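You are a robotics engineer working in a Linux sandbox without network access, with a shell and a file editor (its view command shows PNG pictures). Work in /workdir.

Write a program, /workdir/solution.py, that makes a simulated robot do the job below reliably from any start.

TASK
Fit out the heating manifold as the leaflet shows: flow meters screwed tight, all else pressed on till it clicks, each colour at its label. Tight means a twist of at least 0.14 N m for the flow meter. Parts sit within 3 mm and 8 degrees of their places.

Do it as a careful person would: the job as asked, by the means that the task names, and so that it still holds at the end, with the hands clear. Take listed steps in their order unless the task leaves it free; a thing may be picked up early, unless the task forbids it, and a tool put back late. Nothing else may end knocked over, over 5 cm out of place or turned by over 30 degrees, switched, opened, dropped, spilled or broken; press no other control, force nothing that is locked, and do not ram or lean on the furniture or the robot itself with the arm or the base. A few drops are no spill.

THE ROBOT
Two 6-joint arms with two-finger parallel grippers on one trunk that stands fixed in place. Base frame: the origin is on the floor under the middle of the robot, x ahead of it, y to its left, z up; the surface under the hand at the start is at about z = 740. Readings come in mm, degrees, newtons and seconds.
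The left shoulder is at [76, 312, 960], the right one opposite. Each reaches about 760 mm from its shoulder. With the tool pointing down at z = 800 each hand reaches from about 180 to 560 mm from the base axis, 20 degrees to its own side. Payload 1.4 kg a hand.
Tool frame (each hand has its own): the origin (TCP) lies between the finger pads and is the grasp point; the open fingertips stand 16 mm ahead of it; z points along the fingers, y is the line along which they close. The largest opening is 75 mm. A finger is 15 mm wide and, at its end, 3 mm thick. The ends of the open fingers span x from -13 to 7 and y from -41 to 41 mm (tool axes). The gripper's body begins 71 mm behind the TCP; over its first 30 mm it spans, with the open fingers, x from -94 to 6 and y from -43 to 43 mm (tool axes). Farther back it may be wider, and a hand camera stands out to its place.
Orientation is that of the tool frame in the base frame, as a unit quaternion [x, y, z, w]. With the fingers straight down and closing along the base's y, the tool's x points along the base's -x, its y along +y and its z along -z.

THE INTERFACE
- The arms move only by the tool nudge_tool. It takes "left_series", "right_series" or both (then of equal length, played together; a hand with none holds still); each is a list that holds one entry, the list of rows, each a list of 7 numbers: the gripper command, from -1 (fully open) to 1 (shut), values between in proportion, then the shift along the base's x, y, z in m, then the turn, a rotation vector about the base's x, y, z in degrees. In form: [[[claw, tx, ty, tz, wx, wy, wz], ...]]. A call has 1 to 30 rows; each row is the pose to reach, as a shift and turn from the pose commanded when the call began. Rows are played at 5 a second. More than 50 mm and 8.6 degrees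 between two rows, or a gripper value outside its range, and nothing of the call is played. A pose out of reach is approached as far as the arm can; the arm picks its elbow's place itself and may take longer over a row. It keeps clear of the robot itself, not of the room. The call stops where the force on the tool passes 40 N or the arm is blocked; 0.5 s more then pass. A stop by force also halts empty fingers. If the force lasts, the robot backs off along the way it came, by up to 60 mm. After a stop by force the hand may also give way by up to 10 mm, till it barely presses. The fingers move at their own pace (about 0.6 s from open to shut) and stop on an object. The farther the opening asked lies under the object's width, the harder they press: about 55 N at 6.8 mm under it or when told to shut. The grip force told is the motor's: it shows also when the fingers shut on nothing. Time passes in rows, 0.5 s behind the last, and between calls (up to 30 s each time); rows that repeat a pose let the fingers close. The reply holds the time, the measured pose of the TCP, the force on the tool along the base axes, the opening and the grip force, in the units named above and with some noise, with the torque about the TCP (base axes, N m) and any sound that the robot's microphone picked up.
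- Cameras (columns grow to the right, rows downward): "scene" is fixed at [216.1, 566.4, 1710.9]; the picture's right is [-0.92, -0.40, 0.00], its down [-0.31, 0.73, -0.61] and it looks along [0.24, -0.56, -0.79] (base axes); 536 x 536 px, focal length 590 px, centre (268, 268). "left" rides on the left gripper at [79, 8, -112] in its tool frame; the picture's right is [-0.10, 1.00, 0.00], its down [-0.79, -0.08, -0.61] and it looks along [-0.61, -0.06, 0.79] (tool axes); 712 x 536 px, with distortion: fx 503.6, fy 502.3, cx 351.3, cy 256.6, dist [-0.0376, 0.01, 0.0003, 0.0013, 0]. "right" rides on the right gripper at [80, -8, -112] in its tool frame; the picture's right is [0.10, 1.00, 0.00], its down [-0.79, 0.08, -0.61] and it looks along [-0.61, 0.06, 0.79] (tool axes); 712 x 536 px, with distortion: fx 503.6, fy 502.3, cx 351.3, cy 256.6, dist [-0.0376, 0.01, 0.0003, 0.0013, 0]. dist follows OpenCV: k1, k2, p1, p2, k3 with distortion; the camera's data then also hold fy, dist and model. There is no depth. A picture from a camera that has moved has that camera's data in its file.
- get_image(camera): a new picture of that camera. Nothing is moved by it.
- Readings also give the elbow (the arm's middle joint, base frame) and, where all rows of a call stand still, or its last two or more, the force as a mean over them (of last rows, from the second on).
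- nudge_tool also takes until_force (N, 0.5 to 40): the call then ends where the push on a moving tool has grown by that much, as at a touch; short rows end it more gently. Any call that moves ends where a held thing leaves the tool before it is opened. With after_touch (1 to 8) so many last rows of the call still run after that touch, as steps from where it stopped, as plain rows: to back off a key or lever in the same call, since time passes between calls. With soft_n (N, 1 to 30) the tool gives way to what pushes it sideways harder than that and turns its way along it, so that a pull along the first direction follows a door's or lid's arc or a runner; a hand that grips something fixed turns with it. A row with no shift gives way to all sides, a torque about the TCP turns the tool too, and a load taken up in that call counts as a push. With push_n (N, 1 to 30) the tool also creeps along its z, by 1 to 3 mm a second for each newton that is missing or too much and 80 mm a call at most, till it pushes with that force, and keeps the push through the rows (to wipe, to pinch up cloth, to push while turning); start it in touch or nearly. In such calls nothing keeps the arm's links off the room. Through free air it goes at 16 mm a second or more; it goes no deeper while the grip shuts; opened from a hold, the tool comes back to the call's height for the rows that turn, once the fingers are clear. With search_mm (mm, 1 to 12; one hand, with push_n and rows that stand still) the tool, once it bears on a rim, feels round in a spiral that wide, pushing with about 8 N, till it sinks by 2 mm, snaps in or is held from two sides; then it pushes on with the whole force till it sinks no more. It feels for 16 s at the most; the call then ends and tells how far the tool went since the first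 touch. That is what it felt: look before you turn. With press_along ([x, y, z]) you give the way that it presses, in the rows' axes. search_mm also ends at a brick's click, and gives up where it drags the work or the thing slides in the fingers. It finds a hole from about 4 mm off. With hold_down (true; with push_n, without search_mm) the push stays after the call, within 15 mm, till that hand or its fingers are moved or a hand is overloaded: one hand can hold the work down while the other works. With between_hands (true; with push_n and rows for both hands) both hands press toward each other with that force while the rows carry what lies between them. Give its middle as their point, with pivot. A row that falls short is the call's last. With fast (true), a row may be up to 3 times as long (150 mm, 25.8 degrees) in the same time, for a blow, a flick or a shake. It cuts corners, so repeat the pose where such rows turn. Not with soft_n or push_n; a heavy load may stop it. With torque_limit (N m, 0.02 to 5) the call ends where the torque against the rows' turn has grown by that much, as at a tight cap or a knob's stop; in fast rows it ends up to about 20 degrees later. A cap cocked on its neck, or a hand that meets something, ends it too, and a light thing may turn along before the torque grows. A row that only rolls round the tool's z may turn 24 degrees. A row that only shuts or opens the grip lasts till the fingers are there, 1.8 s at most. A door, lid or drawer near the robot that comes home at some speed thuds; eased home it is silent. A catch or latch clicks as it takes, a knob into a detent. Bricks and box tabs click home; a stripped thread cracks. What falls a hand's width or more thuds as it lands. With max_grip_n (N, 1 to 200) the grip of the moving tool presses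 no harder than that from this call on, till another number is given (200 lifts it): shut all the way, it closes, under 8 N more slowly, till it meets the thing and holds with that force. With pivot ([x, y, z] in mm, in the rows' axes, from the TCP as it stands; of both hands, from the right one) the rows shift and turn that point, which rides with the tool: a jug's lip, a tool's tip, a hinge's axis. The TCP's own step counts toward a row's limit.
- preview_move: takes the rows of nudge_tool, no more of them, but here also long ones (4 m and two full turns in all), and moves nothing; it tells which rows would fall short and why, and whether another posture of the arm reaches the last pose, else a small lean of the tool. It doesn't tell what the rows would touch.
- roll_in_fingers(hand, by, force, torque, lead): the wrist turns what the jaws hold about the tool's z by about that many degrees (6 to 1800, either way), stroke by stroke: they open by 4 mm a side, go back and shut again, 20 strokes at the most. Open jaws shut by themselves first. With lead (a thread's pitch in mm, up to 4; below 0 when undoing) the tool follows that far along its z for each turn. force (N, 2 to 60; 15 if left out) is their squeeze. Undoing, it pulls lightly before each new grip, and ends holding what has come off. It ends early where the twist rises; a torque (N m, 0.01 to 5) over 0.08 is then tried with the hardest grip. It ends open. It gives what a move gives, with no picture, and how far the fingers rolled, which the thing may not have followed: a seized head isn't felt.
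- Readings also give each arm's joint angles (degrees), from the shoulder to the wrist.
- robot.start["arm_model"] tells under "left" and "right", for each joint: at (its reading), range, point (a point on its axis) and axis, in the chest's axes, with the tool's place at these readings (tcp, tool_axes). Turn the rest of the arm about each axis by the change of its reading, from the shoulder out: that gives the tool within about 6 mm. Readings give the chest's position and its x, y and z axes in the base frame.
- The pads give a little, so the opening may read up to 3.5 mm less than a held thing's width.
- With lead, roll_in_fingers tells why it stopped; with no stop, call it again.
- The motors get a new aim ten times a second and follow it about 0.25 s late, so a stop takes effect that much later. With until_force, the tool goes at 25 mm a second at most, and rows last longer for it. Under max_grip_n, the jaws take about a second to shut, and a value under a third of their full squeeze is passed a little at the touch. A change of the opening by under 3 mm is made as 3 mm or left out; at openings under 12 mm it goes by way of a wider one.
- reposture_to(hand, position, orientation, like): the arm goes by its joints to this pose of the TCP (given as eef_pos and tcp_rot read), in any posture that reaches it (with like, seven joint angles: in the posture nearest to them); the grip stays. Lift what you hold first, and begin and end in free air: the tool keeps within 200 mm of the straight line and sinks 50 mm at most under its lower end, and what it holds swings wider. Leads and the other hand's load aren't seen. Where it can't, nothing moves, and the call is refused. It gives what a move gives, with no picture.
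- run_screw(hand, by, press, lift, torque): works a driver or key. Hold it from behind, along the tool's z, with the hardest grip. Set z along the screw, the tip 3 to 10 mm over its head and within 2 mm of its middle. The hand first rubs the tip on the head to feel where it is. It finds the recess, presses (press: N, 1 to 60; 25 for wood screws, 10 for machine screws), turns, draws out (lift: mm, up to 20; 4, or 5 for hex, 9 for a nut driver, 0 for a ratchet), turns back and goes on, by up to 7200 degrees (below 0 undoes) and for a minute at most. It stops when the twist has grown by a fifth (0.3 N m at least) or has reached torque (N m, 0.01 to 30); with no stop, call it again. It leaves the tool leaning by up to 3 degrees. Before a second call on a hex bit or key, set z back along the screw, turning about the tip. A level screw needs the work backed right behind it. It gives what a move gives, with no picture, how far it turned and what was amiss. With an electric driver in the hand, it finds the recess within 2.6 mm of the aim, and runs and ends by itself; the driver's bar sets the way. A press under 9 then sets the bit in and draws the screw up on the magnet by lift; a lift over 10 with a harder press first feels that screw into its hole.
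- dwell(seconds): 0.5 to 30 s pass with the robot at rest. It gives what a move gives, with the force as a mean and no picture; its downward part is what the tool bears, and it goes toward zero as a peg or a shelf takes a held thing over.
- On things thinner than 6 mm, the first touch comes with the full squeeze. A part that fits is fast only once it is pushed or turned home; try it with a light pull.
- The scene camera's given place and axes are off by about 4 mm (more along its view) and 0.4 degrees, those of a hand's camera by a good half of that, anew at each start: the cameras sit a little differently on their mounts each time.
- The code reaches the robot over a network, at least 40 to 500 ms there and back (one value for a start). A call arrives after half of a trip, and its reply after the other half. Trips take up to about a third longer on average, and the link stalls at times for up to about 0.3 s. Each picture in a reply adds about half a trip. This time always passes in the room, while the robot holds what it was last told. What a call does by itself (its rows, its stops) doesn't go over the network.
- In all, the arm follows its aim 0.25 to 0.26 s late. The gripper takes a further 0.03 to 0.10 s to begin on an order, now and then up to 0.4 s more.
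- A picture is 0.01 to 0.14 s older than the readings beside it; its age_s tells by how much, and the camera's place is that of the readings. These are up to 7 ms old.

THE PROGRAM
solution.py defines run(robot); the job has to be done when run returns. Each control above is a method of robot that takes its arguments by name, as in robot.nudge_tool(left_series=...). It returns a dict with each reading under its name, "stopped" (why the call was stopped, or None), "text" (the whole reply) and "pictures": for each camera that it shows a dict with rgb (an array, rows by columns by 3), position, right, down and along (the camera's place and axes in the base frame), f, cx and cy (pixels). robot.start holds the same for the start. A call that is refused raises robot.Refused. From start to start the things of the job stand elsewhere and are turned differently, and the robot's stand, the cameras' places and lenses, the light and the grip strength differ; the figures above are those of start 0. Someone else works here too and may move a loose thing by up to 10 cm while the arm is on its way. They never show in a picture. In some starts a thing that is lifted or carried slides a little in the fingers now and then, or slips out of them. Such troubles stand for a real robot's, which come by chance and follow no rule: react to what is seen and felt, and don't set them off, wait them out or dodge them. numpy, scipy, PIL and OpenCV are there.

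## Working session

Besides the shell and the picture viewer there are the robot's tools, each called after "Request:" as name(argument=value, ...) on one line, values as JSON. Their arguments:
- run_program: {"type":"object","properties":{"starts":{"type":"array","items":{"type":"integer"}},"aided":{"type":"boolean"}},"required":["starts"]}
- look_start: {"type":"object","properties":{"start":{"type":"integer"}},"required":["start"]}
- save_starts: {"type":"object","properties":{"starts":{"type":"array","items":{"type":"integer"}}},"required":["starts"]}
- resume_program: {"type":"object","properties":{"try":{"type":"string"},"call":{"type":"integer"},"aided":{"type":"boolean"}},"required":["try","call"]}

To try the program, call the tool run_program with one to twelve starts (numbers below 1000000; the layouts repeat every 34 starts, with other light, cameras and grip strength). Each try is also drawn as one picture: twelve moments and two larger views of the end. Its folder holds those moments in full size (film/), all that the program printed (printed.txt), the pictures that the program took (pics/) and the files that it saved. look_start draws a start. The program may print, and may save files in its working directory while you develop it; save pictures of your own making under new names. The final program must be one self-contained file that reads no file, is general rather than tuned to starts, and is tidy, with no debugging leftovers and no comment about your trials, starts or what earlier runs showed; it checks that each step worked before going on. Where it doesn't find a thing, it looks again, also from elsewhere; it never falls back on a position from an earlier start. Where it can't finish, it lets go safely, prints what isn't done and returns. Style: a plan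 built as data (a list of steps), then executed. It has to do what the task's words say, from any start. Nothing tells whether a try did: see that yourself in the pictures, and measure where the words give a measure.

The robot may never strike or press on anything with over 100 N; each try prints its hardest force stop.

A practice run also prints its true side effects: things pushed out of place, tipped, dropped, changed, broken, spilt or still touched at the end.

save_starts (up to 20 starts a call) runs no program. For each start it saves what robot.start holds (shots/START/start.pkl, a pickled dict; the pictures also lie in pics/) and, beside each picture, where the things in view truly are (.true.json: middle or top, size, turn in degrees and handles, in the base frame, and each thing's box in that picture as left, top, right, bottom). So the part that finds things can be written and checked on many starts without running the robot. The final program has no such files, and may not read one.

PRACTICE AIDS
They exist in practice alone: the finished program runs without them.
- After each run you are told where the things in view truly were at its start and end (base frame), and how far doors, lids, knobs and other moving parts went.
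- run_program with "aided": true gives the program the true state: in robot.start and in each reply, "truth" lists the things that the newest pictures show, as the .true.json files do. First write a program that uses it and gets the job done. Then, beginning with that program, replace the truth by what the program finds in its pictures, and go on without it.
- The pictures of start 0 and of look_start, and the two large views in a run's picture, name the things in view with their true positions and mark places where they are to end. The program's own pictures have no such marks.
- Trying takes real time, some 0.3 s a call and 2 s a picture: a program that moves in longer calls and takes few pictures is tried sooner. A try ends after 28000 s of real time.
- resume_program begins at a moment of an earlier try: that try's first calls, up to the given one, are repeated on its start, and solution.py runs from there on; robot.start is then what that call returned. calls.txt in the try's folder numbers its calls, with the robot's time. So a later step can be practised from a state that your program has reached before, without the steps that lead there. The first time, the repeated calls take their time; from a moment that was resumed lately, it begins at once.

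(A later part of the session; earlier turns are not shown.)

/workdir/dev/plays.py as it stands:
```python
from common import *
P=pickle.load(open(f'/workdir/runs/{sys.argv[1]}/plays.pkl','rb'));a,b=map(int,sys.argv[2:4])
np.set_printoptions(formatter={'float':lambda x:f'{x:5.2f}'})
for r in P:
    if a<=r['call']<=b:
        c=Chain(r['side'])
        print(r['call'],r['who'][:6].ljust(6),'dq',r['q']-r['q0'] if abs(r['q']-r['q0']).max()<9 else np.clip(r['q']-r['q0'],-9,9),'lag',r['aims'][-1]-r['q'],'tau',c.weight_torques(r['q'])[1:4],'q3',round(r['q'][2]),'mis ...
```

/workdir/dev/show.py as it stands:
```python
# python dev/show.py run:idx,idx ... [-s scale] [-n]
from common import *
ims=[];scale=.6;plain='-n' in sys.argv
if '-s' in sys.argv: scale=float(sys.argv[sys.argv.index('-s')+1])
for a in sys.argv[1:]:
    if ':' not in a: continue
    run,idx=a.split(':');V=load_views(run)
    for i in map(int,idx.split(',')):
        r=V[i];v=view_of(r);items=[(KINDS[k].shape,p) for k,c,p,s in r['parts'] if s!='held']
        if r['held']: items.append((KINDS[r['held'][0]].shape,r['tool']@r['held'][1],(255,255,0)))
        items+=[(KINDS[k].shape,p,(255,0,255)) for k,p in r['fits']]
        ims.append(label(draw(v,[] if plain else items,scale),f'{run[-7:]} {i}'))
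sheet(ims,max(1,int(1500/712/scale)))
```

Request:
run_program(starts=[0,1,2,3])

```text
start 0: the program ran to its end; ended at 1991 s after 880 calls; force stops 0; side effects: mf vent0 is still touched; picture: runs/020_start0/film.png
truly, at the start (base frame, mm): flow meter middle [422.0, 259.0, 777.0], turned -80.0 degrees; flow meter middle [483.0, 270.0, 777.0], turned -80.0 degrees; flow meter middle [544.0, 280.0, 777.0], turned -80.0 degrees; flow meter middle [606.0, 291.0, 777.0], turned -80.0 degrees; lock collar middle [400.0, -180.0, 750.0], turned -90.0 degrees; lock collar middle [424.0, -331.0, 750.0], turned -72.0 degrees; lock collar middle [683.0, -230.0, 750.0], turned -86.0 degrees; lock collar middle [538.0, -306.0, 750.0], turned -100.0 degrees; valve head middle [583.0, -385.0, 766.0], turned -91.0 degrees; valve head middle [334.0, -349.0, 766.0], turned -51.0 degrees; valve head middle [752.0, -348.0, 766.0], turned -75.0 degrees; valve head middle [515.0, -382.0, 766.0], turned -92.0 degrees; pipe thermometer middle [412.0, 319.0, 759.0], turned -80.0 degrees; pipe thermometer middle [473.0, 329.0, 759.0], turned -80.0 degrees; wing handle middle [464.0, -430.0, 752.0], turned -82.0 degrees; wing handle middle [513.0, -481.0, 752.0], turned -79.0 degrees
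truly, at the end (base frame, mm): flow meter middle [485.0, -160.0, 834.0], turned -132.0 degrees; flow meter middle [485.0, -105.0, 834.0], turned -126.0 degrees; flow meter middle [485.0, 5.0, 834.0], turned -113.0 degrees; flow meter middle [605.0, 291.0, 777.0], turned -80.0 degrees; lock collar middle [485.0, 5.0, 824.0], turned -73.0 degrees; lock collar middle [485.0, -50.0, 824.0], turned -3.0 degrees; lock collar middle [683.0, -230.0, 750.0], turned -86.0 degrees; lock collar middle [485.0, -105.0, 824.0], turned -35.0 degrees; valve head middle [585.0, 5.0, 864.0], turned -51.0 degrees; valve head middle [585.0, -50.0, 864.0], turned -15.0 degrees; valve head middle [585.0, -105.0, 864.0], turned -20.0 degrees; valve head middle [585.0, -160.0, 864.0], turned -35.0 degrees; pipe thermometer middle [485.0, 65.0, 817.0], turned -90.0 degrees; pipe thermometer middle [585.0, 65.0, 853.0], turned -91.0 degrees; wing handle middle [485.0, 125.0, 818.0], turned 90.0 degrees; wing handle middle [585.0, 125.0, 854.0], turned 89.0 degrees
screw in the flow meter at circuit 2: the left arm finds no free way
screw in the flow meter at circuit 2: the right arm finds no free way
screw in the flow meter at circuit 2: the right arm finds no free way
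screw in the flow meter at circuit 2: the right arm finds no free way
FAILED screw in the flow meter at circuit 2 gave up trying to screw in the flow meter at circuit 2
screw in the flow meter at circuit 3: the right arm finds no free way
screw in the flow meter at circuit 4: the left arm cannot reach that far
press on the lock collar at circuit 1: the right arm was stopped: stopped in row 5 (right hand): the held thing left the tool; the commanded pose is now the measured one
press on the lock collar at circuit 4: no hand can get at the part
press on the lock collar at circuit 4: no hand can get at the part
press on the lock collar at circuit 4: no hand can get at the part
press on the lock collar at circuit 4: no hand can get at the part
FAILED press on the lock collar at circuit 4 gave up trying to press on the lock collar at circuit 4
press on the air vent at the return bar: the left arm finds no free way
FAILED press on the air vent at the return bar the left arm finds no free way
press on the air vent at the flow bar: the left arm finds no free way
press on the air vent at the flow bar: the right arm finds no free way
press on the air vent at the flow bar: the right arm finds no free way
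FAILED press on the air vent at the flow bar the right arm finds no free way

start 1: the program ran to its end; ended at 210 s after 88 calls; force stops 0; side effects: none; picture: runs/020_start1/film.png
truly, at the start (base frame, mm): flow meter middle [393.0, 236.0, 777.0], turned -85.0 degrees; flow meter middle [455.0, 242.0, 777.0], turned -85.0 degrees; flow meter middle [516.0, 248.0, 777.0], turned -85.0 degrees; flow meter middle [578.0, 253.0, 777.0], turned -85.0 degrees; lock collar middle [292.0, -206.0, 750.0], turned -122.0 degrees; lock collar middle [500.0, -304.0, 750.0], turned -64.0 degrees; lock collar middle [586.0, -301.0, 750.0], turned -104.0 degrees; lock collar middle [641.0, -330.0, 750.0], turned -93.0 degrees; valve head middle [574.0, -386.0, 766.0], turned -78.0 degrees; valve head middle [378.0, -403.0, 766.0], turned -102.0 degrees; valve head middle [688.0, -400.0, 766.0], turned -60.0 degrees; valve head middle [496.0, -374.0, 766.0], turned -66.0 degrees; pipe thermometer middle [387.0, 296.0, 759.0], turned -85.0 degrees; pipe thermometer middle [449.0, 302.0, 759.0], turned -85.0 degrees; wing handle middle [471.0, -465.0, 752.0], turned -79.0 degrees; wing handle middle [574.0, -483.0, 752.0], turned -123.0 degrees
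truly, at the end (base frame, mm): flow meter middle [393.0, 236.0, 777.0], turned -85.0 degrees; flow meter middle [455.0, 242.0, 777.0], turned -85.0 degrees; flow meter middle [485.0, 5.0, 840.0], turned -112.0 degrees; flow meter middle [578.0, 253.0, 777.0], turned -85.0 degrees; lock collar middle [500.0, -304.0, 750.0], turned -64.0 degrees; lock collar middle [586.0, -301.0, 750.0], turned -104.0 degrees; lock collar middle [641.0, -330.0, 750.0], turned -93.0 degrees; valve head middle [574.0, -386.0, 766.0], turned -78.0 degrees; valve head middle [378.0, -403.0, 766.0], turned -102.0 degrees; valve head middle [688.0, -400.0, 766.0], turned -60.0 degrees; valve head middle [496.0, -374.0, 766.0], turned -66.0 degrees; pipe thermometer middle [387.0, 296.0, 759.0], turned -85.0 degrees; pipe thermometer middle [449.0, 302.0, 759.0], turned -85.0 degrees; wing handle middle [471.0, -465.0, 752.0], turned -79.0 degrees; wing handle middle [574.0, -483.0, 752.0], turned -123.0 degrees; heating manifold middle [535.0, -40.0, 797.0], turned -90.0 degrees
nds no free way
press on the red thermometer at the flow bar: the left arm finds no free way
press on the red thermometer at the flow bar: the left arm finds no free way
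FAILED press on the red thermometer at the flow bar gave up trying to press on the red thermometer at the flow bar
press on the blue wing handle at the return bar: the left arm finds no free way
press on the blue wing handle at the return bar: the left arm finds no free way
press on the blue wing handle at the return bar: the left arm finds no free way
press on the blue wing handle at the return bar: the left arm finds no free way
FAILED press on the blue wing handle at the return bar gave up trying to press on the blue wing handle at the return bar
press on the red wing handle at the flow bar: the left arm finds no free way
press on the red wing handle at the flow bar: the left arm finds no free way
press on the red wing handle at the flow bar: the left arm finds no free way
press on the red wing handle at the flow bar: the left arm finds no free way
FAILED press on the red wing handle at the flow bar gave up trying to press on the red wing handle at the flow bar
press on the air vent at the return bar: the left arm finds no free way
press on the air vent at the return bar: the left arm finds no free way
press on the air vent at the return bar: the left arm finds no free way
press on the air vent at the return bar: the left arm finds no free way
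FAILED press on the air vent at the return bar gave up trying to press on the air vent at the return bar
press on the air vent at the flow bar: the left arm finds no free way
press on the air vent at the flow bar: the left arm finds no free way
press on the air vent at the flow bar: the left arm finds no free way
press on the air vent at the flow bar: the left arm finds no free way
FAILED press on the air vent at the flow bar gave up trying to press on the air vent at the flow bar
Traceback (most recent call last):
  File "solution.py", line 1811, in run
    try: f(Spy(robot))
         ~^^^^^^^^^^^^
  File "solution.py", line 1870, in main
    for arm in w.arms: w.park(arm)
                       ~~~~~~^^^^^
  File "solution.py", line 1420, in park
    arm.follow(route(arm, arm.tool_at(Arm.PARKED), self.scene.obstacles()))
               ~~~~~^^^^^^^^^^^^^^^^^^^^^^^^^^^^^^^^^^^^^^^^^^^^^^^^^^^^^^
  File "solution.py", line 1245, in route
    raise Trouble(f"the {arm.side} arm finds no free way")
<run_path>.Trouble: the left arm finds no free way

start 2: the program ran to its end; ended at 2585 s after 969 calls; force stops 0; side effects: none; picture: runs/020_start2/film.png
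truly, at the start (base frame, mm): flow meter middle [377.0, 252.0, 777.0], turned -84.0 degrees; flow meter middle [439.0, 259.0, 777.0], turned -84.0 degrees; flow meter middle [500.0, 266.0, 777.0], turned -84.0 degrees; flow meter middle [562.0, 273.0, 777.0], turned -84.0 degrees; lock collar middle [315.0, -196.0, 750.0], turned -87.0 degrees; lock collar middle [493.0, -316.0, 750.0], turned -84.0 degrees; lock collar middle [558.0, -288.0, 750.0], turned -111.0 degrees; lock collar middle [658.0, -349.0, 750.0], turned -91.0 degrees; valve head middle [572.0, -374.0, 766.0], turned -72.0 degrees; valve head middle [373.0, -260.0, 766.0], turned -85.0 degrees; valve head middle [735.0, -393.0, 766.0], turned -102.0 degrees; valve head middle [414.0, -370.0, 766.0], turned -112.0 degrees; pipe thermometer middle [370.0, 311.0, 759.0], turned -84.0 degrees; pipe thermometer middle [432.0, 318.0, 759.0], turned -84.0 degrees; wing handle middle [487.0, -397.0, 752.0], turned -99.0 degrees; wing handle middle [602.0, -468.0, 752.0], turned -127.0 degrees
truly, at the end (base frame, mm): flow meter middle [377.0, 252.0, 777.0], turned -83.0 degrees; flow meter middle [485.0, -160.0, 834.0], turned -131.0 degrees; flow meter middle [485.0, 5.0, 834.0], turned -127.0 degrees; flow meter middle [562.0, 273.0, 777.0], turned -83.0 degrees; lock collar middle [315.0, -196.0, 750.0], turned -87.0 degrees; lock collar middle [483.0, 4.0, 853.0], turned -49.0 degrees; lock collar middle [558.0, -288.0, 750.0], turned -111.0 degrees; lock collar middle [658.0, -349.0, 750.0], turned -91.0 degrees; valve head middle [572.0, -374.0, 766.0], turned -72.0 degrees; valve head middle [585.0, -50.0, 864.0], turned -68.0 degrees; valve head middle [585.0, -105.0, 864.0], turned -33.0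 degrees; valve head middle [585.0, -160.0, 864.0], turned -55.0 degrees; pipe thermometer middle [485.0, 65.0, 816.0], turned -89.0 degrees; pipe thermometer middle [585.0, 65.0, 853.0], turned -88.0 degrees; wing handle middle [485.0, 125.0, 818.0], turned 90.0 degrees; wing handle middle [389.0, 93.0, 752.0], turned -123.0 degrees
meter at circuit 2 gave up trying to screw in the flow meter at circuit 2
screw in the flow meter at circuit 3: the right arm finds no free way
screw in the flow meter at circuit 3: the right arm finds no free way
screw in the flow meter at circuit 3: the right arm finds no free way
screw in the flow meter at circuit 3: the right arm finds no free way
FAILED screw in the flow meter at circuit 3 gave up trying to screw in the flow meter at circuit 3
screw in the flow meter at circuit 4: the right arm finds no free way
press on the lock collar at circuit 1: the right arm finds no free way
press on the lock collar at circuit 1: the right arm finds no free way
press on the lock collar at circuit 1: the right arm cannot reach that far
FAILED press on the lock collar at circuit 1 the right arm finds no free way
press on the lock collar at circuit 2: the right arm finds no free way
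FAILED press on the lock collar at circuit 2 the right arm finds no free way
press on the lock collar at circuit 3: the right arm finds no free way
FAILED press on the lock collar at circuit 3 the right arm finds no free way
press on the lock collar at circuit 4: the right arm finds no free way
FAILED press on the lock collar at circuit 4 the right arm finds no free way
press on the green valve head at circuit 1: the right arm finds no free way
press on the green valve head at circuit 1: the right arm finds no free way
press on the green valve head at circuit 1: the right arm finds no free way
press on the green valve head at circuit 1: the right arm finds no free way
FAILED press on the green valve head at circuit 1 gave up trying to press on the green valve head at circuit 1
press on the blue wing handle at the return bar: the right arm finds no free way
press on the blue wing handle at the return bar: the part does not go home
press on the blue wing handle at the return bar: the part does not go home
press on the blue wing handle at the return bar: the part does not go home
FAILED press on the blue wing handle at the return bar gave up trying to press on the blue wing handle at the return bar
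press on the air vent at the return bar: the right arm finds no free way
press on the air vent at the return bar: the right arm finds no free way
press on the air vent at the return bar: the right arm finds no free way
press on the air vent at the return bar: the right arm finds no free way
FAILED press on the air vent at the return bar gave up trying to press on the air vent at the return bar

start 3: the program ran to its end; ended at 1409 s after 573 calls; force stops 0; side effects: none; picture: runs/020_start3/film.png
truly, at the start (base frame, mm): flow meter middle [343.0, 224.0, 777.0], turned -73.0 degrees; flow meter middle [402.0, 241.0, 777.0], turned -73.0 degrees; flow meter middle [462.0, 259.0, 777.0], turned -73.0 degrees; flow meter middle [521.0, 277.0, 777.0], turned -73.0 degrees; lock collar middle [344.0, -223.0, 750.0], turned -90.0 degrees; lock collar middle [449.0, -305.0, 750.0], turned -82.0 degrees; lock collar middle [547.0, -298.0, 750.0], turned -78.0 degrees; lock collar middle [715.0, -264.0, 750.0], turned -101.0 degrees; valve head middle [562.0, -397.0, 766.0], turned -81.0 degrees; valve head middle [417.0, -398.0, 766.0], turned -109.0 degrees; valve head middle [703.0, -358.0, 766.0], turned -87.0 degrees; valve head middle [488.0, -367.0, 766.0], turned -77.0 degrees; pipe thermometer middle [326.0, 281.0, 759.0], turned -73.0 degrees; pipe thermometer middle [385.0, 299.0, 759.0], turned -73.0 degrees; wing handle middle [501.0, -478.0, 752.0], turned -79.0 degrees; wing handle middle [614.0, -465.0, 752.0], turned -73.0 degrees
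truly, at the end (base frame, mm): flow meter middle [485.0, -105.0, 834.0], turned -109.0 degrees; flow meter middle [485.0, 5.0, 834.0], turned -90.0 degrees; flow meter middle [485.0, -160.0, 834.0], turned -141.0 degrees; flow meter middle [485.0, -50.0, 834.0], turned -110.0 degrees; lock collar middle [485.0, 5.0, 853.0], turned -59.0 degrees; lock collar middle [449.0, -305.0, 750.0], turned -82.0 degrees; lock collar middle [547.0, -298.0, 750.0], turned -78.0 degrees; valve head middle [417.0, -398.0, 766.0], turned -109.0 degrees; valve head middle [703.0, -358.0, 766.0], turned -87.0 degrees; valve head middle [488.0, -367.0, 766.0], turned -77.0 degrees; pipe thermometer middle [326.0, 281.0, 759.0], turned -74.0 degrees; pipe thermometer middle [385.0, 299.0, 759.0], turned -74.0 degrees; wing handle middle [614.0, -465.0, 752.0], turned -73.0 degrees; air vent middle [445.0, 317.0, 775.0], turned -74.0 degrees; air vent middle [504.0, 334.0, 775.0], turned -74.0 degrees; heating manifold middle [535.0, -40.0, 797.0], turned -90.0 degrees
ss on the red thermometer at the flow bar: the right arm finds no free way
press on the red thermometer at the flow bar: the right arm finds no free way
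FAILED press on the red thermometer at the flow bar gave up trying to press on the red thermometer at the flow bar
press on the blue wing handle at the return bar: the right arm finds no free way
press on the blue wing handle at the return bar: the right arm finds no free way
press on the blue wing handle at the return bar: the right arm finds no free way
press on the blue wing handle at the return bar: the right arm finds no free way
FAILED press on the blue wing handle at the return bar gave up trying to press on the blue wing handle at the return bar
press on the red wing handle at the flow bar: the right arm finds no free way
press on the red wing handle at the flow bar: the right arm finds no free way
press on the red wing handle at the flow bar: the right arm finds no free way
press on the red wing handle at the flow bar: the right arm finds no free way
FAILED press on the red wing handle at the flow bar gave up trying to press on the red wing handle at the flow bar
press on the air vent at the return bar: the right arm finds no free way
press on the air vent at the return bar: the right arm finds no free way
press on the air vent at the return bar: the right arm finds no free way
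press on the air vent at the return bar: the right arm finds no free way
FAILED press on the air vent at the return bar gave up trying to press on the air vent at the return bar
press on the air vent at the flow bar: the right arm finds no free way
press on the air vent at the flow bar: the right arm finds no free way
press on the air vent at the flow bar: the right arm finds no free way
press on the air vent at the flow bar: the right arm finds no free way
FAILED press on the air vent at the flow bar gave up trying to press on the air vent at the flow bar
Traceback (most recent call last):
  File "solution.py", line 1811, in run
    try: f(Spy(robot))
         ~^^^^^^^^^^^^
  File "solution.py", line 1870, in main
    for arm in w.arms: w.park(arm)
                       ~~~~~~^^^^^
  File "solution.py", line 1420, in park
    arm.follow(route(arm, arm.tool_at(Arm.PARKED), self.scene.obstacles()))
               ~~~~~^^^^^^^^^^^^^^^^^^^^^^^^^^^^^^^^^^^^^^^^^^^^^^^^^^^^^^
  File "solution.py", line 1245, in route
    raise Trouble(f"the {arm.side} arm finds no free way")
<run_path>.Trouble: the right arm finds no free way
```

```bash
cd /workdir; grep -h "real time" runs/020_start*/dev.txt; grep "strip\|crack" runs/020_start0/dev.txt | awk '{print $3,$4,$5,$7,$(NF-2)}' | paste -sd'|' | cut -c1-2000; grep -h ">>" runs/020_start*/dev.txt | sed 's/^\[[0-9]*\] *//' | cut -c1-110 | sort | uniq -c | sort -rn | head -20
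```

```text
[880] real time 1883.51 cpu 110.23
[88] real time 226.17 cpu 51.36
[969] real time 2332.41 cpu 102.87
[573] real time 1253.97 cpu 65.89
18 4.0 0.26 2.22 16.0|18 8.0 0.39 2.71 16.5|18 12.0 0.42 2.92 17.8|18 16.0 0.34 2.39 18.9|18 20.0 0.32 2.2 17.9|18 24.0 0.2 1.41 16.5|18 28.0 0.27 1.66 15.5|18 32.0 0.3 1.94 15.7|18 36.0 0.39 2.17 16.9|18 40.0 0.38 2.47 17.9|18 44.0 0.37 2.33 17.6|18 48.0 0.29 1.83 16.9|24 4.0 0.36 2.74 20.7|24 8.0 0.54 3.46 21.5|24 12.0 0.54 3.69 22.7|24 16.0 0.56 3.63 23.7|24 20.0 0.5 3.21 23.8|24 24.0 0.38 2.28 21.5|24 28.0 0.35 2.41 20.0|24 32.0 0.46 3.13 20.2|24 36.0 0.51 3.55 22.0|24 40.0 0.52 3.51 23.1|24 44.0 0.53 3.39 23.3|24 48.0 0.4 2.94 23.0|32 4.0 0.52 3.42 33.0|32 8.0 0.8 4.93 32.6|32 12.0 0.88 5.79 34.6|32 16.0 0.84 5.61 35.2|32 20.0 0.86 5.16 35.8|32 24.0 0.7 4.81 35.7|32 28.0 0.54 3.7 33.5|32 32.0 0.59 4.23 32.4|32 36.0 0.8 4.87 33.4|32 40.0 0.88 5.94 34.2|32 44.0 0.87 6.03 33.8|32 48.0 0.52 3.69 31.9|45 4.0 0.41 2.68 42.0|45 8.0 0.65 4.06 42.8|45 12.0 0.57 4.06 43.1|45 16.0 0.52 3.39 43.3|45 20.0 0.41 2.94 43.9|45 24.0 0.33 2.27 41.3|45 28.0 0.37 2.08 43.1|45 32.0 0.76 4.36 43.0|45 36.0 0.7 4.15 43.2|45 40.0 0.56 3.63 43.4|45 44.0 0.48 3.22 43.8|45 48.0 0.38 2.83 44.4|200 4.0 0.45 3.19 55.0|200 8.0 0.68 4.7 55.2|200 12.0 0.86 5.52 55.1|200 16.0 0.65 4.79 55.3|200 20.0 0.54 4.12 55.4|200 24.0 0.4 3.12 54.6|200 28.0 0.4 2.47 54.9|200 32.0 0.64 4.02 54.8|200 36.0 0.84 4.9 54.9|200 40.0 0.69 5.03 55.2|200 44.0 0.57 4.23 55.1|200 48.0 0.5 3.55 55.1
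     18 >> heard: snap
      1 >> stopped in row 5 (right hand): the held thing left the tool; the commanded pose is now the measured one
```

```bash
cd /workdir && for s in 0 2 3; do echo "== $s"; grep "turn \|TURN" runs/020_start$s/dev.txt | awk '/TURN/{printf "\n%s %s %s: ",$3,$4,$5} / turn /{printf "%d:%.2f ",$3,$4}'; echo; done
```

```text
== 0

left 18 27: 156:0.06 312:0.04 468:0.08 624:0.05 780:0.06 816:0.07 852:0.05 888:0.04 924:0.08 936:0.01 972:0.04 1008:0.08 1044:0.03 1080:0.17 1092:0.29 
right 14 27: 156:0.03 312:0.05 468:0.02 624:0.00 780:0.03 816:0.03 852:0.02 888:0.07 924:0.08 936:0.07 972:0.03 1008:0.06 1044:0.06 1080:0.20 1092:0.28 
right 18 19: 108:0.04 216:0.06 324:0.04 432:0.06 540:0.07 648:0.06 756:0.06 792:0.04 828:0.00 864:0.07 900:0.09 936:0.01 972:0.04 1008:0.08 1044:0.06 1080:0.22 1116:0.26 
== 2

right 22 25: 144:0.04 288:0.05 432:0.04 576:0.05 720:0.04 864:0.05 900:0.08 936:0.08 972:0.05 1008:0.06 1044:0.06 1080:0.19 1116:0.16 1152:0.12 1188:0.22 1224:0.17 1260:0.16 1296:0.18 1332:0.27 
right 14 27: 156:0.05 312:0.06 468:0.04 624:0.08 780:0.04 816:0.11 852:0.05 888:0.06 924:0.07 936:0.07 972:0.05 1008:0.05 1044:0.03 1080:0.18 1092:0.31 
== 3

right 22 27: 156:0.07 312:0.05 468:0.04 624:0.05 780:0.04 816:0.02 852:0.02 888:0.07 924:0.05 936:0.01 972:0.03 1008:0.06 1044:0.05 1080:0.26 
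right 18 22: 126:0.07 252:0.08 378:0.06 504:0.06 630:0.03 756:0.07 792:0.03 828:0.06 864:0.03 882:0.05 918:0.06 954:0.05 990:0.08 1008:0.04 1044:0.07 1080:0.22 1116:0.21 1134:0.22 1170:0.17 1206:0.29 
right 18 21: 120:0.05 240:0.03 360:0.06 480:0.04 600:0.06 720:0.05 840:0.08 876:0.09 912:0.05 948:0.06 960:0.02 996:0.02 1032:0.06 1068:0.20 1080:0.30 
right 18 20: 114:0.06 228:0.02 342:0.05 456:0.07 570:0.05 684:0.06 798:0.05 834:0.06 870:0.06 906:0.03 912:0.06 948:0.02 984:0.06 1020:0.09 1026:0.04 1062:0.15 1098:0.22 1134:0.12 1140:0.23 1176:0.19 1212:0.18 1248:0.12 1254:0.22 1290:0.20 1326:0.19 1362:0.13 1368:0.21 1404:0.25 
```

```bash
cd /workdir && cat > dev/log.sh <<'EOF'
#!/bin/bash
# compact view of a dev log: log.sh run from to
awk -F'[][]' -v a=$2 -v b=$3 '$2>=a && $2<=b' /workdir/runs/$1/dev.txt | grep -v "\] turn \|DEV $\|\] strip" | sed 's/ F \[.*gap/ gap/; s/ t [0-9.]*//; s/  */ /g' | cut -c1-${4:-150}
EOF
chmod +x dev/log.sh; dev/log.sh 020_start3 0 580 | grep -v "TROUBLE\|FAILED" | head -150
```

```text
[3] view 0 left manifold [-8.1 -7.0 -3.9 -4.3 1.4 3.3]
[5] view 1 left manifold [-0.4 3.1 -2.6 -0.0 -0.3 0.0]
[24] view 10 right manifold [-0.2 -8.9 12.3 -1.4 2.9 1.1]
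[26] view 11 right manifold [ 2.5 -0.5 -0.4 -0.0 -0.0 0.0]
[28] view 12 right manifold [-1.5 -0.8 -0.9 -0.1 0.2 0.0]
[32] view 14 right manifold [-1.2 -1.4 -0.7 0.0 0.1 0.2]
[48] ['red thermometer', 'flow meter', 'flow meter', 'flow meter', 'air vent', 'flow meter', 'air vent', 'lock collar', 'yellow valve head', 'lock col
[48] CARRY screw in the flow meter at circuit 1 [-133.2 319.0 747.6] l g25/21 lean 18 -10>-35 w -8.9 [-50.0 82.5 804.0]
[51] pick 23 flow meter [ 0.6 -0.1 1.1 0.0 0.0 0.0] 1.1 
[53] pick 24 flow meter [-0.5 0.0 0.5 0.0 0.0 0.0] 1.25 
[56] at [ 0.5 -0.8 -0.9 0.1 -0.4 -0.3] gap 39.0 grip 0.2
[57] shut [ 0.6 -0.4 -0.8 0.1 -0.4 -0.2] gap 25.0 grip 57.8
[59] held 25 [-0.7 -0.3 0.2 0.8 1.2 -0.0] 0.62 62 tilt 1.44 
[61] held 26 [ 1.0 -0.1 -0.6 0.7 0.1 -0.0] 0.67 62 tilt 0.76 
[63] held 27 [ 0.5 0.4 -0.3 0.2 0.3 0.0] 0.6 64 tilt 0.36 
[65] over [ 0.9 -0.5 2.4 -0.7 0.4] gap 25.0 grip 58.8
[66] landed [ 0.8 -0.2 2.7 -0.5 0.4] gap 25.0 grip 58.2
[68] held 28 [-0.6 -0.4 -0.4 -0.4 -1.0 -0.0] 0.66 64 tilt 2.07 
[70] over [ 0.2 -0.6 3.1 0.4 1.2] gap 25.0 grip 58.4
[71] landed [-3.1 0.8 -2.7 0.8 2.1] gap 25.0 grip 58.2
[73] held 29 [-0.3 -0.1 -0.6 -0.2 0.5 0.0] 0.67 55 tilt 0.7 
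[78] over [-1.1 1.6 -3.8 0.2 0.6] gap 25.0 grip 57.5
[79] landed [-1.9 1.1 -3.4 0.1 0.6] gap 25.0 grip 57.6
[81] held 30 [-0.3 0.1 0.1 0.3 1.3 0.0] 0.67 64 tilt 2.41 
[86] over [ 1.5 -2.3 11.3 -1.8 -1.1] gap 25.0 grip 58.4
[87] landed [-2.2 1.2 -2.9 -0.5 0.1] gap 25.0 grip 57.8
[89] held 31 [-0.4 0.1 -0.6 -0.3 0.2 -0.0] 0.62 55 tilt 0.47 
[94] over [-1.4 1.9 -3.9 0.1 0.5] gap 25.0 grip 58.1
[95] landed [-2.5 1.3 -3.7 0.2 0.5] gap 25.0 grip 58.3
[98] TURN right 22 27 [np.float64(114.67802271883988)]
[101] view 32 right manifold [-2.7 -1.7 -0.8 -0.1 -0.2 0.1]
[164] DONE screw in the flow meter at circuit 1
[164] CARRY screw in the flow meter at circuit 2 [-14.2 353.8 747.6] l g25/21 lean 26 -4>-39 w -11.1 [-50.0 27.5 804.0]
[167] pick 33 flow meter [-0.5 2.1 1.2 0.0 0.0 0.0] 1.05 
[169] pick 34 flow meter [-0.8 0.1 -0.4 0.0 0.0 0.0] 1.23 
[172] at [ 0.4 -0.9 1.4 -0.3 -0.4 -0.2] gap 39.0 grip 0.1
[173] shut [ 0.1 -1.0 0.8 -0.3 -0.3 -0.1] gap 25.0 grip 58.2
[175] held 35 [-1.0 -0.5 1.5 0.6 2.2 -0.0] 0.58 65 tilt 2.28 
[177] held 36 [ 0.1 0.1 0.1 0.1 0.3 -0.0] 0.61 65 tilt 0.85 
[179] held 37 [-0.0 0.2 0.0 -0.1 -0.1 0.0] 0.62 65 tilt 0.39 
[183] over [ 0.7 0.0 2.8 1.1 -0.7] gap 24.8 grip 58.1
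[184] landed [-1.8 1.3 -3.6 1.4 0.3] gap 25.0 grip 58.2
[187] TURN right 18 22 [np.float64(109.5862467298597)]
[273] DONE screw in the flow meter at circuit 2
[273] CARRY screw in the flow meter at circuit 3 [-192.8 300.6 747.5] r g25/21 lean 30 63>26 w -11.9 [-50.0 -27.5 804.0]
[275] pick 39 flow meter [-3.0 -0.1 1.3 0.0 0.0 0.0] 0.99 
[277] pick 40 flow meter [-0.8 -0.5 0.2 0.0 0.0 0.0] 1.16 
[281] at [-0.2 1.4 2.8 0.4 -0.1 -0.0] gap 39.8 grip 0.0
[282] shut [-0.2 1.1 2.5 0.3 -0.0 -0.0] gap 25.0 grip 58.1
[284] held 41 [-0.9 -0.9 0.7 0.1 2.2 0.0] 0.56 67 tilt 2.2 
[286] held 42 [-0.5 -0.0 0.0 -0.2 0.4 -0.0] 0.65 67 tilt 0.12 
[288] down [-3.7 2.2 1.8 -0.1 0.1] gap 25.0 grip 58.1
[291] CARRY screw in the flow meter at circuit 3 [-188.7 172.2 740.0] r g25/21 lean 10 56>26 w -6.9 [-50.0 -27.5 804.0]
[293] pick 43 flow meter [ 1.0 -0.7 0.9 0.0 0.0 0.0] 0.78 
[295] pick 44 flow meter [-0.0 -0.8 0.8 0.0 0.0 0.0] 0.99 
[298] at [ 0.2 0.3 -0.3 0.3 -0.1 -0.1] gap 38.9 grip 0.0
[299] shut [ 0.2 0.3 -0.4 0.3 -0.1 -0.1] gap 25.0 grip 57.9
[301] held 45 [-0.8 -1.2 1.1 -0.6 1.1 0.0] 0.73 59 tilt 1.49 
[303] held 46 [ 1.3 -0.0 -0.7 0.5 -0.8 -0.0] 0.7 60 tilt 1.0 
[305] held 47 [-0.2 -0.1 -0.1 -0.1 0.3 -0.0] 0.7 59 tilt 0.28 
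[307] over [ 1.7 1.6 6.7 -0.3 -0.8] gap 25.0 grip 58.4
[308] landed [-0.8 -0.3 -4.5 -0.6 0.4] gap 25.0 grip 57.6
[311] TURN right 18 21 [np.float64(103.71282808975275)]
[384] DONE screw in the flow meter at circuit 3
[384] CARRY screw in the flow meter at circuit 4 [-74.1 336.5 747.6] l g25/21 lean 10 -6>-47 w -6.9 [-185.0 70.0 740.0]
[387] pick 49 flow meter [-0.0 0.7 1.4 0.0 0.0 0.0] 1.06 
[389] pick 50 flow meter [-0.1 0.7 0.4 0.0 0.0 0.0] 1.3 
[391] at [ 1.6 2.0 0.8 0.2 -0.8 0.2] gap 39.0 grip 0.1
[392] shut [ 1.6 2.3 0.9 0.1 -0.8 0.2] gap 25.0 grip 58.2
[394] held 51 [-0.3 -0.6 -0.7 0.2 0.4 -0.0] 0.71 59 tilt 0.81 
[396] held 52 [-0.2 0.0 -0.5 0.3 -0.1 0.0] 0.71 59 tilt 1.05 
[398] down [-2.3 0.6 1.3 0.2 0.4] gap 25.0 grip 58.4
[401] CARRY screw in the flow meter at circuit 4 [-187.3 70.6 740.0] r g25/21 lean 10 47>19 w -6.9 [-50.0 -82.5 804.0]
[404] pick 53 flow meter [-0.7 0.7 0.8 0.0 0.0 0.0] 0.74 
[406] pick 54 flow meter [-0.2 -0.2 0.6 0.0 0.0 0.0] 0.92 
[410] at [ 0.5 -0.3 -1.1 -0.4 -0.2 -0.1] gap 40.0 grip 0.1
[411] shut [ 0.4 -0.3 -1.1 -0.4 -0.2 -0.1] gap 24.8 grip 58.5
[413] held 55 [ 0.1 -0.9 0.8 -0.7 0.8 0.0] 0.7 60 tilt 0.61 
[415] held 56 [ 0.5 -0.3 -0.6 0.5 -0.1 -0.0] 0.72 61 tilt 0.8 
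[417] held 57 [-0.0 0.2 -0.4 0.1 -0.3 0.0] 0.69 61 tilt 0.41 
[419] over [ 1.6 0.6 5.1 -0.7 -0.3] gap 24.8 grip 58.6
[420] landed [-1.3 -1.2 -4.6 -0.9 1.0] gap 24.8 grip 57.9
[423] TURN right 18 20 [np.float64(97.16543414595162)]
[529] DONE screw in the flow meter at circuit 4
[529] CARRY press on the lock collar at circuit 1 [-190.7 -146.1 740.8] r g33/13 lean 14 16>37 w -3.5 [-50.0 82.5 813.0]
[531] pick 59 lock collar None None 
[531] CARRY press on the lock collar at circuit 1 [-179.2 -200.0 741.1] r g33/13 lean 14 5>37 w -3.5 [-50.0 82.5 813.0]
[533] pick 60 lock collar [ 0.4 -0.5 0.0 0.0 0.0 0.0] 1.27 
[535] pick 61 lock collar [ 0.0 0.0 -0.1 0.0 0.0 0.0] 1.45 
[538] at [-0.5 0.4 -0.9 0.2 0.1 -0.2] gap 46.6 grip 0.0
[539] shut [-0.4 0.3 -0.6 0.2 -0.0 -0.1] gap 32.8 grip 57.4
[541] held 62 [-0.0 -1.3 -0.4 0.2 -0.3 0.0] 0.78 68 tilt 0.44 
[543] view 63 right manifold None
[543] held 63 [-0.3 0.4 0.1 -0.1 0.1 -0.0] 0.74 68 tilt 0.45 
[545] view 64 right manifold None
[545] held 64 [-0.3 -0.1 -0.3 -0.1 0.0 -0.0] 0.79 68 tilt 0.77 
[546] over [ 1.4 0.1 10.3 0.5 -0.5] gap 32.8 grip 57.8
[547] landed [ -1.8 -3.4 -17.3 -1.1 2.0] gap 32.8 grip 57.8
[548] slid [-2.4 -3.2 32.7 0.5 -0.3] gap 32.8 grip 58.1
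[550] held 65 [ 0.1 0.1 -0.2 0.2 0.2 -0.0] 0.77 68 tilt 0.06 
[555] over [ -3.1 -3.2 -16.2 -0.5 1.5] gap 32.8 grip 57.5
[556] landed [ -4.3 -4.1 -15.6 -0.6 1.5] gap 32.8 grip 57.2
[557] slid [-4.8 -2.9 32.2 0.6 -0.3] gap 32.8 grip 57.6
[559] held 66 [-0.2 0.4 0.9 0.2 0.6 0.0] 0.76 69 tilt 0.59 
[564] over [ -1.6 -2.3 -18.3 -0.5 1.1] gap 32.8 grip 58.2
[565] landed [ -3.3 -3.5 -13.2 -0.5 0.9] gap 32.8 grip 57.7
[566] slid [-4.5 -3.0 32.8 0.4 -0.3] gap 32.8 grip 58.4
[568] held 67 [ 0.3 -0.1 -0.7 -0.0 1.0 0.0] 0.8 68 tilt 1.08 
[570] over [-1.9 -0.2 -2.5 0.9 -0.2] gap 32.8 grip 57.3
[571] landed [ -4.7 -2.6 -17.8 -0.1 1.2] gap 32.8 grip 57.9
[572] slid [-5.3 -3.2 32.0 0.6 -0.0] gap 32.8 grip 58.1
[572] CARRY press on the lock collar at circuit 2 [ -85.5 -228.4 740.4] r g33/13 lean 10 -40>72 w -5.7 [-50.0 27.5 813.0]
[572] CARRY press on the lock collar at circuit 3 [ -85.5 -228.4 740.4] r g33/13 lean 18 8>50 w -5.8 [-50.0 -27.5 813.0]
[572] CARRY press on the lock collar at circuit 4 [ -85.5 -228.4 740.4] r g33/13 lean 10 -40>11 w -4.4 [-50.0 -82.5 813.0]
[572] CARRY press on the green valve head at circuit 1 [ 27.5 -320.4 740.2] r g42/38 lean 34 -11>31 w -9.5 [ 50.0 82.5 838.0]
[573] CARRY press on the green valve head at circuit 1 [ 27.5 -320.4 740.2] r g42/38 lean 34 -11>31 w -9.5 [ 50.0 82.5 838.0]
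[573] CARRY press on the green valve head at circuit 1 [ 27.5 -320.4 740.2] r g42/38 lean 34 -11>31 w -9.5 [ 50.0 82.5 838.0]
[573] CARRY press on the green valve head at circuit 1 [ 27.5 -320.4 740.2] r g42/38 lean 34 -11>31 w -9.5 [ 50.0 82.5 838.0]
[573] CARRY press on the yellow valve head at circuit 2 [-118.3 -321.3 742.2] r g42/38 lean 30 -15>26 w -7.5 [ 50.0 27.5 838.0]
[573] CARRY press on the yellow valve head at circuit 2 [-118.3 -321.3 742.2] r g42/38 lean 30 -15>26 w -7.5 [ 50.0 27.5 838.0]
[573] CARRY press on the yellow valve head at circuit 2 [-118.3 -321.3 742.2] r g42/38 lean 30 -15>26 w -7.5 [ 50.0 27.5 838.0]
[573] CARRY press on the yellow valve head at circuit 2 [-118.3 -321.3 742.2] r g42/38 lean 30 -15>26 w -7.5 [ 50.0 27.5 838.0]
[573] CARRY press on the purple valve head at circuit 3 [ 166.7 -281.4 740.7] r g42/42 lean 38 -5>21 w -9.5 [ 50.0 -27.5 838.0]
[573] CARRY press on the purple valve head at circuit 3 [ 166.7 -281.4 740.7] r g42/42 lean 38 -5>21 w -9.5 [ 50.0 -27.5 838.0]
[573] CARRY press on the purple valve head at circuit 3 [ 166.7 -281.4 740.7] r g42/42 lean 38 -5>21 w -9.5 [ 50.0 -27.5 838.0]
[573] CARRY press on the purple valve head at circuit 3 [ 166.7 -281.4 740.7] r g42/42 lean 38 -5>21 w -9.5 [ 50.0 -27.5 838.0]
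[573] CARRY press on the orange valve head at circuit 4 [ -47.5 -290.4 741.5] r g42/38 lean 22 -9>16 w -5.5 [ 50.0 -82.5 838.0]
[573] CARRY press on the orange valve head at circuit 4 [ -47.5 -290.4 741.5] r g42/38 lean 22 -9>16 w -5.5 [ 50.0 -82.5 838.0]
[573] CARRY press on the orange valve head at circuit 4 [ -47.5 -290.4 741.5] r g42/38 lean 22 -9>16 w -5.5 [ 50.0 -82.5 838.0]
[573] CARRY press on the orange valve head at circuit 4 [ -47.5 -290.4 741.5] r g42/38 lean 22 -9>16 w -5.5 [ 50.0 -82.5 838.0]
[573] CARRY press on the red thermometer at the flow bar [-209.0 358.1 747.4] l g40/20 lean 10 -5>-21 w -2.8 [-50.0 142.5 804.0]
[573] CARRY press on the red thermometer at the flow bar [-209.0 358.1 747.4] l g40/20 lean 10 -5>-21 w -2.8 [-50.0 142.5 804.0]
[573] CARRY press on the red thermometer at the flow bar [-209.0 358.1 747.4] l g40/20 lean 10 -5>-21 w -2.8 [-50.0 142.5 804.0]
[573] CARRY press on the red thermometer at the flow bar [-209.0 358.1 747.4] l g40/20 lean 10 -5>-21 w -2.8 [-50.0 142.5 804.0]
[573] CARRY press on the blue wing handle at the return bar [ 79.2 -388.5 739.7] r g14/11 lean 34 -73>45 w -15.6 [-185.0 70.0 740.0]
[573] CARRY press on the blue wing handle at the return bar [ 79.2 -388.5 739.7] r g14/11 lean 34 -73>45 w -15.6 [-185.0 70.0 740.0]
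[573] CARRY press on the blue wing handle at the return bar [ 79.2 -388.5 739.7] r g14/11 lean 34 -73>45 w -15.6 [-185.0 70.0 740.0]
[573] CARRY press on the blue wing handle at the return bar [ 79.2 -388.5 739.7] r g14/11 lean 34 -73>45 w -15.6 [-185.0 70.0 740.0]
[573] CARRY press on the red wing handle at the flow bar [ -33.4 -401.9 739.6] r g14/11 lean 10 -79>90 w -6.8 [-225.0 70.0 740.0]
[573] CARRY press on the red wing handle at the flow bar [ -33.4 -401.9 739.6] r g14/11 lean 10 -79>90 w -6.8 [-225.0 70.0 740.0]
[573] CARRY press on the red wing handle at the flow bar [ -33.4 -401.9 739.6] r g14/11 lean 10 -79>90 w -6.8 [-225.0 70.0 740.0]
[573] CARRY press on the red wing handle at the flow bar [ -33.4 -401.9 739.6] r g14/11 lean 10 -79>90 w -6.8 [-225.0 70.0 740.0]
[573] CARRY press on the air vent at the return bar [-30.3 411.4 746.8] l g32/33 lean 10 4>-47 w -4.5 [-185.0 70.0 740.0]
[573] CARRY press on the air vent at the return bar [-30.3 411.4 746.8] l g32/33 lean 10 4>-47 w -4.5 [-185.0 70.0 740.0]
[573] CARRY press on the air vent at the return bar [-30.3 411.4 746.8] l g32/33 lean 10 4>-47 w -4.5 [-185.0 70.0 740.0]
[573] CARRY press on the air vent at the return bar [-30.3 411.4 746.8] l g32/33 lean 10 4>-47 w -4.5 [-185.0 70.0 740.0]
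[573] CARRY press on the air vent at the flow bar [-30.3 411.4 746.8] l g32/33 lean 10 4>-47 w -2.5 [-185.0 70.0 740.0]
[573] CARRY press on the air vent at the flow bar [-30.3 411.4 746.8] l g32/33 lean 10 4>-47 w -2.5 [-185.0 70.0 740.0]
[573] CARRY press on the air vent at the flow bar [-30.3 411.4 746.8] l g32/33 lean 10 4>-47 w -2.5 [-185.0 70.0 740.0]
[573] CARRY press on the air vent at the flow bar [-30.3 411.4 746.8] l g32/33 lean 10 4>-47 w -2.5 [-185.0 70.0 740.0]
```

```bash
cd /workdir && python dev/plays.py 020_start3 543 566 | cut -c1-130; python dev/show.py 020_start3:63,64,65,66 -s 0.7
```

```text
543 follow dq [-0.00 -4.42  9.00 -7.52  0.00 -0.20] lag [ 0.33 -1.09  0.39 -0.57 -0.10 -0.76] tau [12.96  5.58  0.35] q3 35 miss [
545 settle dq [-0.13 -0.07  0.41 -0.21 -0.09 -0.00] lag [-0.06  0.34 -0.87  0.25 -0.26 -0.10] tau [12.96  5.58  0.35] q3 35 miss 
546 lower  dq [-0.00  3.26  0.20 -0.26 -0.10 -0.00] lag [ 0.09  2.34  0.16  0.56  0.15 -0.15] tau [13.18  5.56  0.28] q3 35 miss [
547 follow dq [ 0.18 -6.42  9.00 -9.00  0.21  0.10] lag [ 0.22  1.15  2.19 -4.45  0.44 -0.21] tau [12.78  5.67  0.35] q3 48 miss [
548 follow dq [-0.05  4.34 -9.00  9.00 -0.12 -0.10] lag [ 0.23  1.60 -1.30  0.61  0.47 -0.32] tau [13.03  5.56  0.33] q3 34 miss [
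550 settle dq [-0.12 -0.10  0.01 -0.79 -0.50 -0.00] lag [-0.06  0.36 -0.20  0.08 -0.16 -0.13] tau [13.04  5.58  0.35] q3 34 miss 
551 settle dq [ 0.04  0.13  2.00 -0.52  0.09  0.00] lag [ 0.03  0.21 -2.22  0.76 -0.16 -0.15] tau [13.05  5.58  0.31] q3 36 miss 
552 settle dq [-0.07  0.70  0.70 -0.40 -0.08 -0.01] lag [ 0.04 -0.35 -0.86  0.21  0.00 -0.14] tau [13.09  5.57  0.29] q3 37 miss 
553 settle dq [ 0.04  0.06  0.48 -0.51 -0.01  0.00] lag [-0.08  0.32 -0.68  0.25 -0.10 -0.15] tau [13.10  5.58  0.29] q3 37 miss 
554 settle dq [-0.00 -0.24  0.26 -0.36  0.00 -0.00] lag [ 0.10  0.58 -0.47  0.29  0.21 -0.14] tau [13.09  5.58  0.29] q3 38 miss 
555 lower  dq [-0.09 -0.51  0.76 -0.14 -0.00  0.00] lag [ 0.01 -0.08 -0.19  0.78  0.09 -0.16] tau [13.05  5.58  0.29] q3 39 miss [
556 follow dq [ 0.30 -4.03  8.99 -6.99  0.30  0.10] lag [ 0.10  3.66  1.34 -3.69  0.76 -0.16] tau [12.80  5.66  0.34] q3 47 miss [
557 follow dq [-0.10  5.18 -9.00  9.00  0.40 -0.10] lag [ 0.06  1.73 -1.32  0.87  0.31 -0.23] tau [13.09  5.53  0.32] q3 32 miss [
559 settle dq [-0.07  0.97  0.60 -0.85 -0.21  0.00] lag [ 0.01 -0.72 -0.70  0.11 -0.07 -0.14] tau [13.17  5.54  0.31] q3 32 miss 
560 settle dq [-0.02 -0.24  1.49 -0.98  0.01 -0.00] lag [ 0.03  0.65 -1.61  0.75  0.00 -0.14] tau [13.17  5.56  0.30] q3 34 miss 
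561 settle dq [-0.05  0.33  0.50  0.17 -0.18 -0.00] lag [ 0.02 -0.01 -0.58 -0.05 -0.11 -0.14] tau [13.18  5.55  0.28] q3 34 miss 
562 settle dq [ 0.02 -0.03  0.60 -0.68 -0.21  0.00] lag [-0.04  0.39 -0.72  0.12 -0.10 -0.15] tau [13.19  5.56  0.28] q3 35 miss 
563 settle dq [ 0.01  0.22 -0.11 -0.43 -0.00  0.00] lag [ 0.05  0.11 -0.01  0.13  0.18 -0.14] tau [13.21  5.56  0.29] q3 35 miss 
564 lower  dq [-0.04 -1.18  1.14 -0.06  0.01 -0.00] lag [ 0.01  0.37 -0.50  0.54  0.06 -0.15] tau [13.13  5.57  0.29] q3 36 miss [
565 follow dq [ 0.20 -3.82  9.00 -6.67  0.10  0.10] lag [ 0.05  4.00  1.84 -4.15  0.29 -0.13] tau [12.90  5.64  0.32] q3 45 miss [
566 follow dq [-0.07  4.64 -9.00  9.00 -0.01 -0.10] lag [ 0.01  3.41 -4.76  2.90  0.34 -0.22] tau [13.14  5.52  0.31] q3 30 miss [
```

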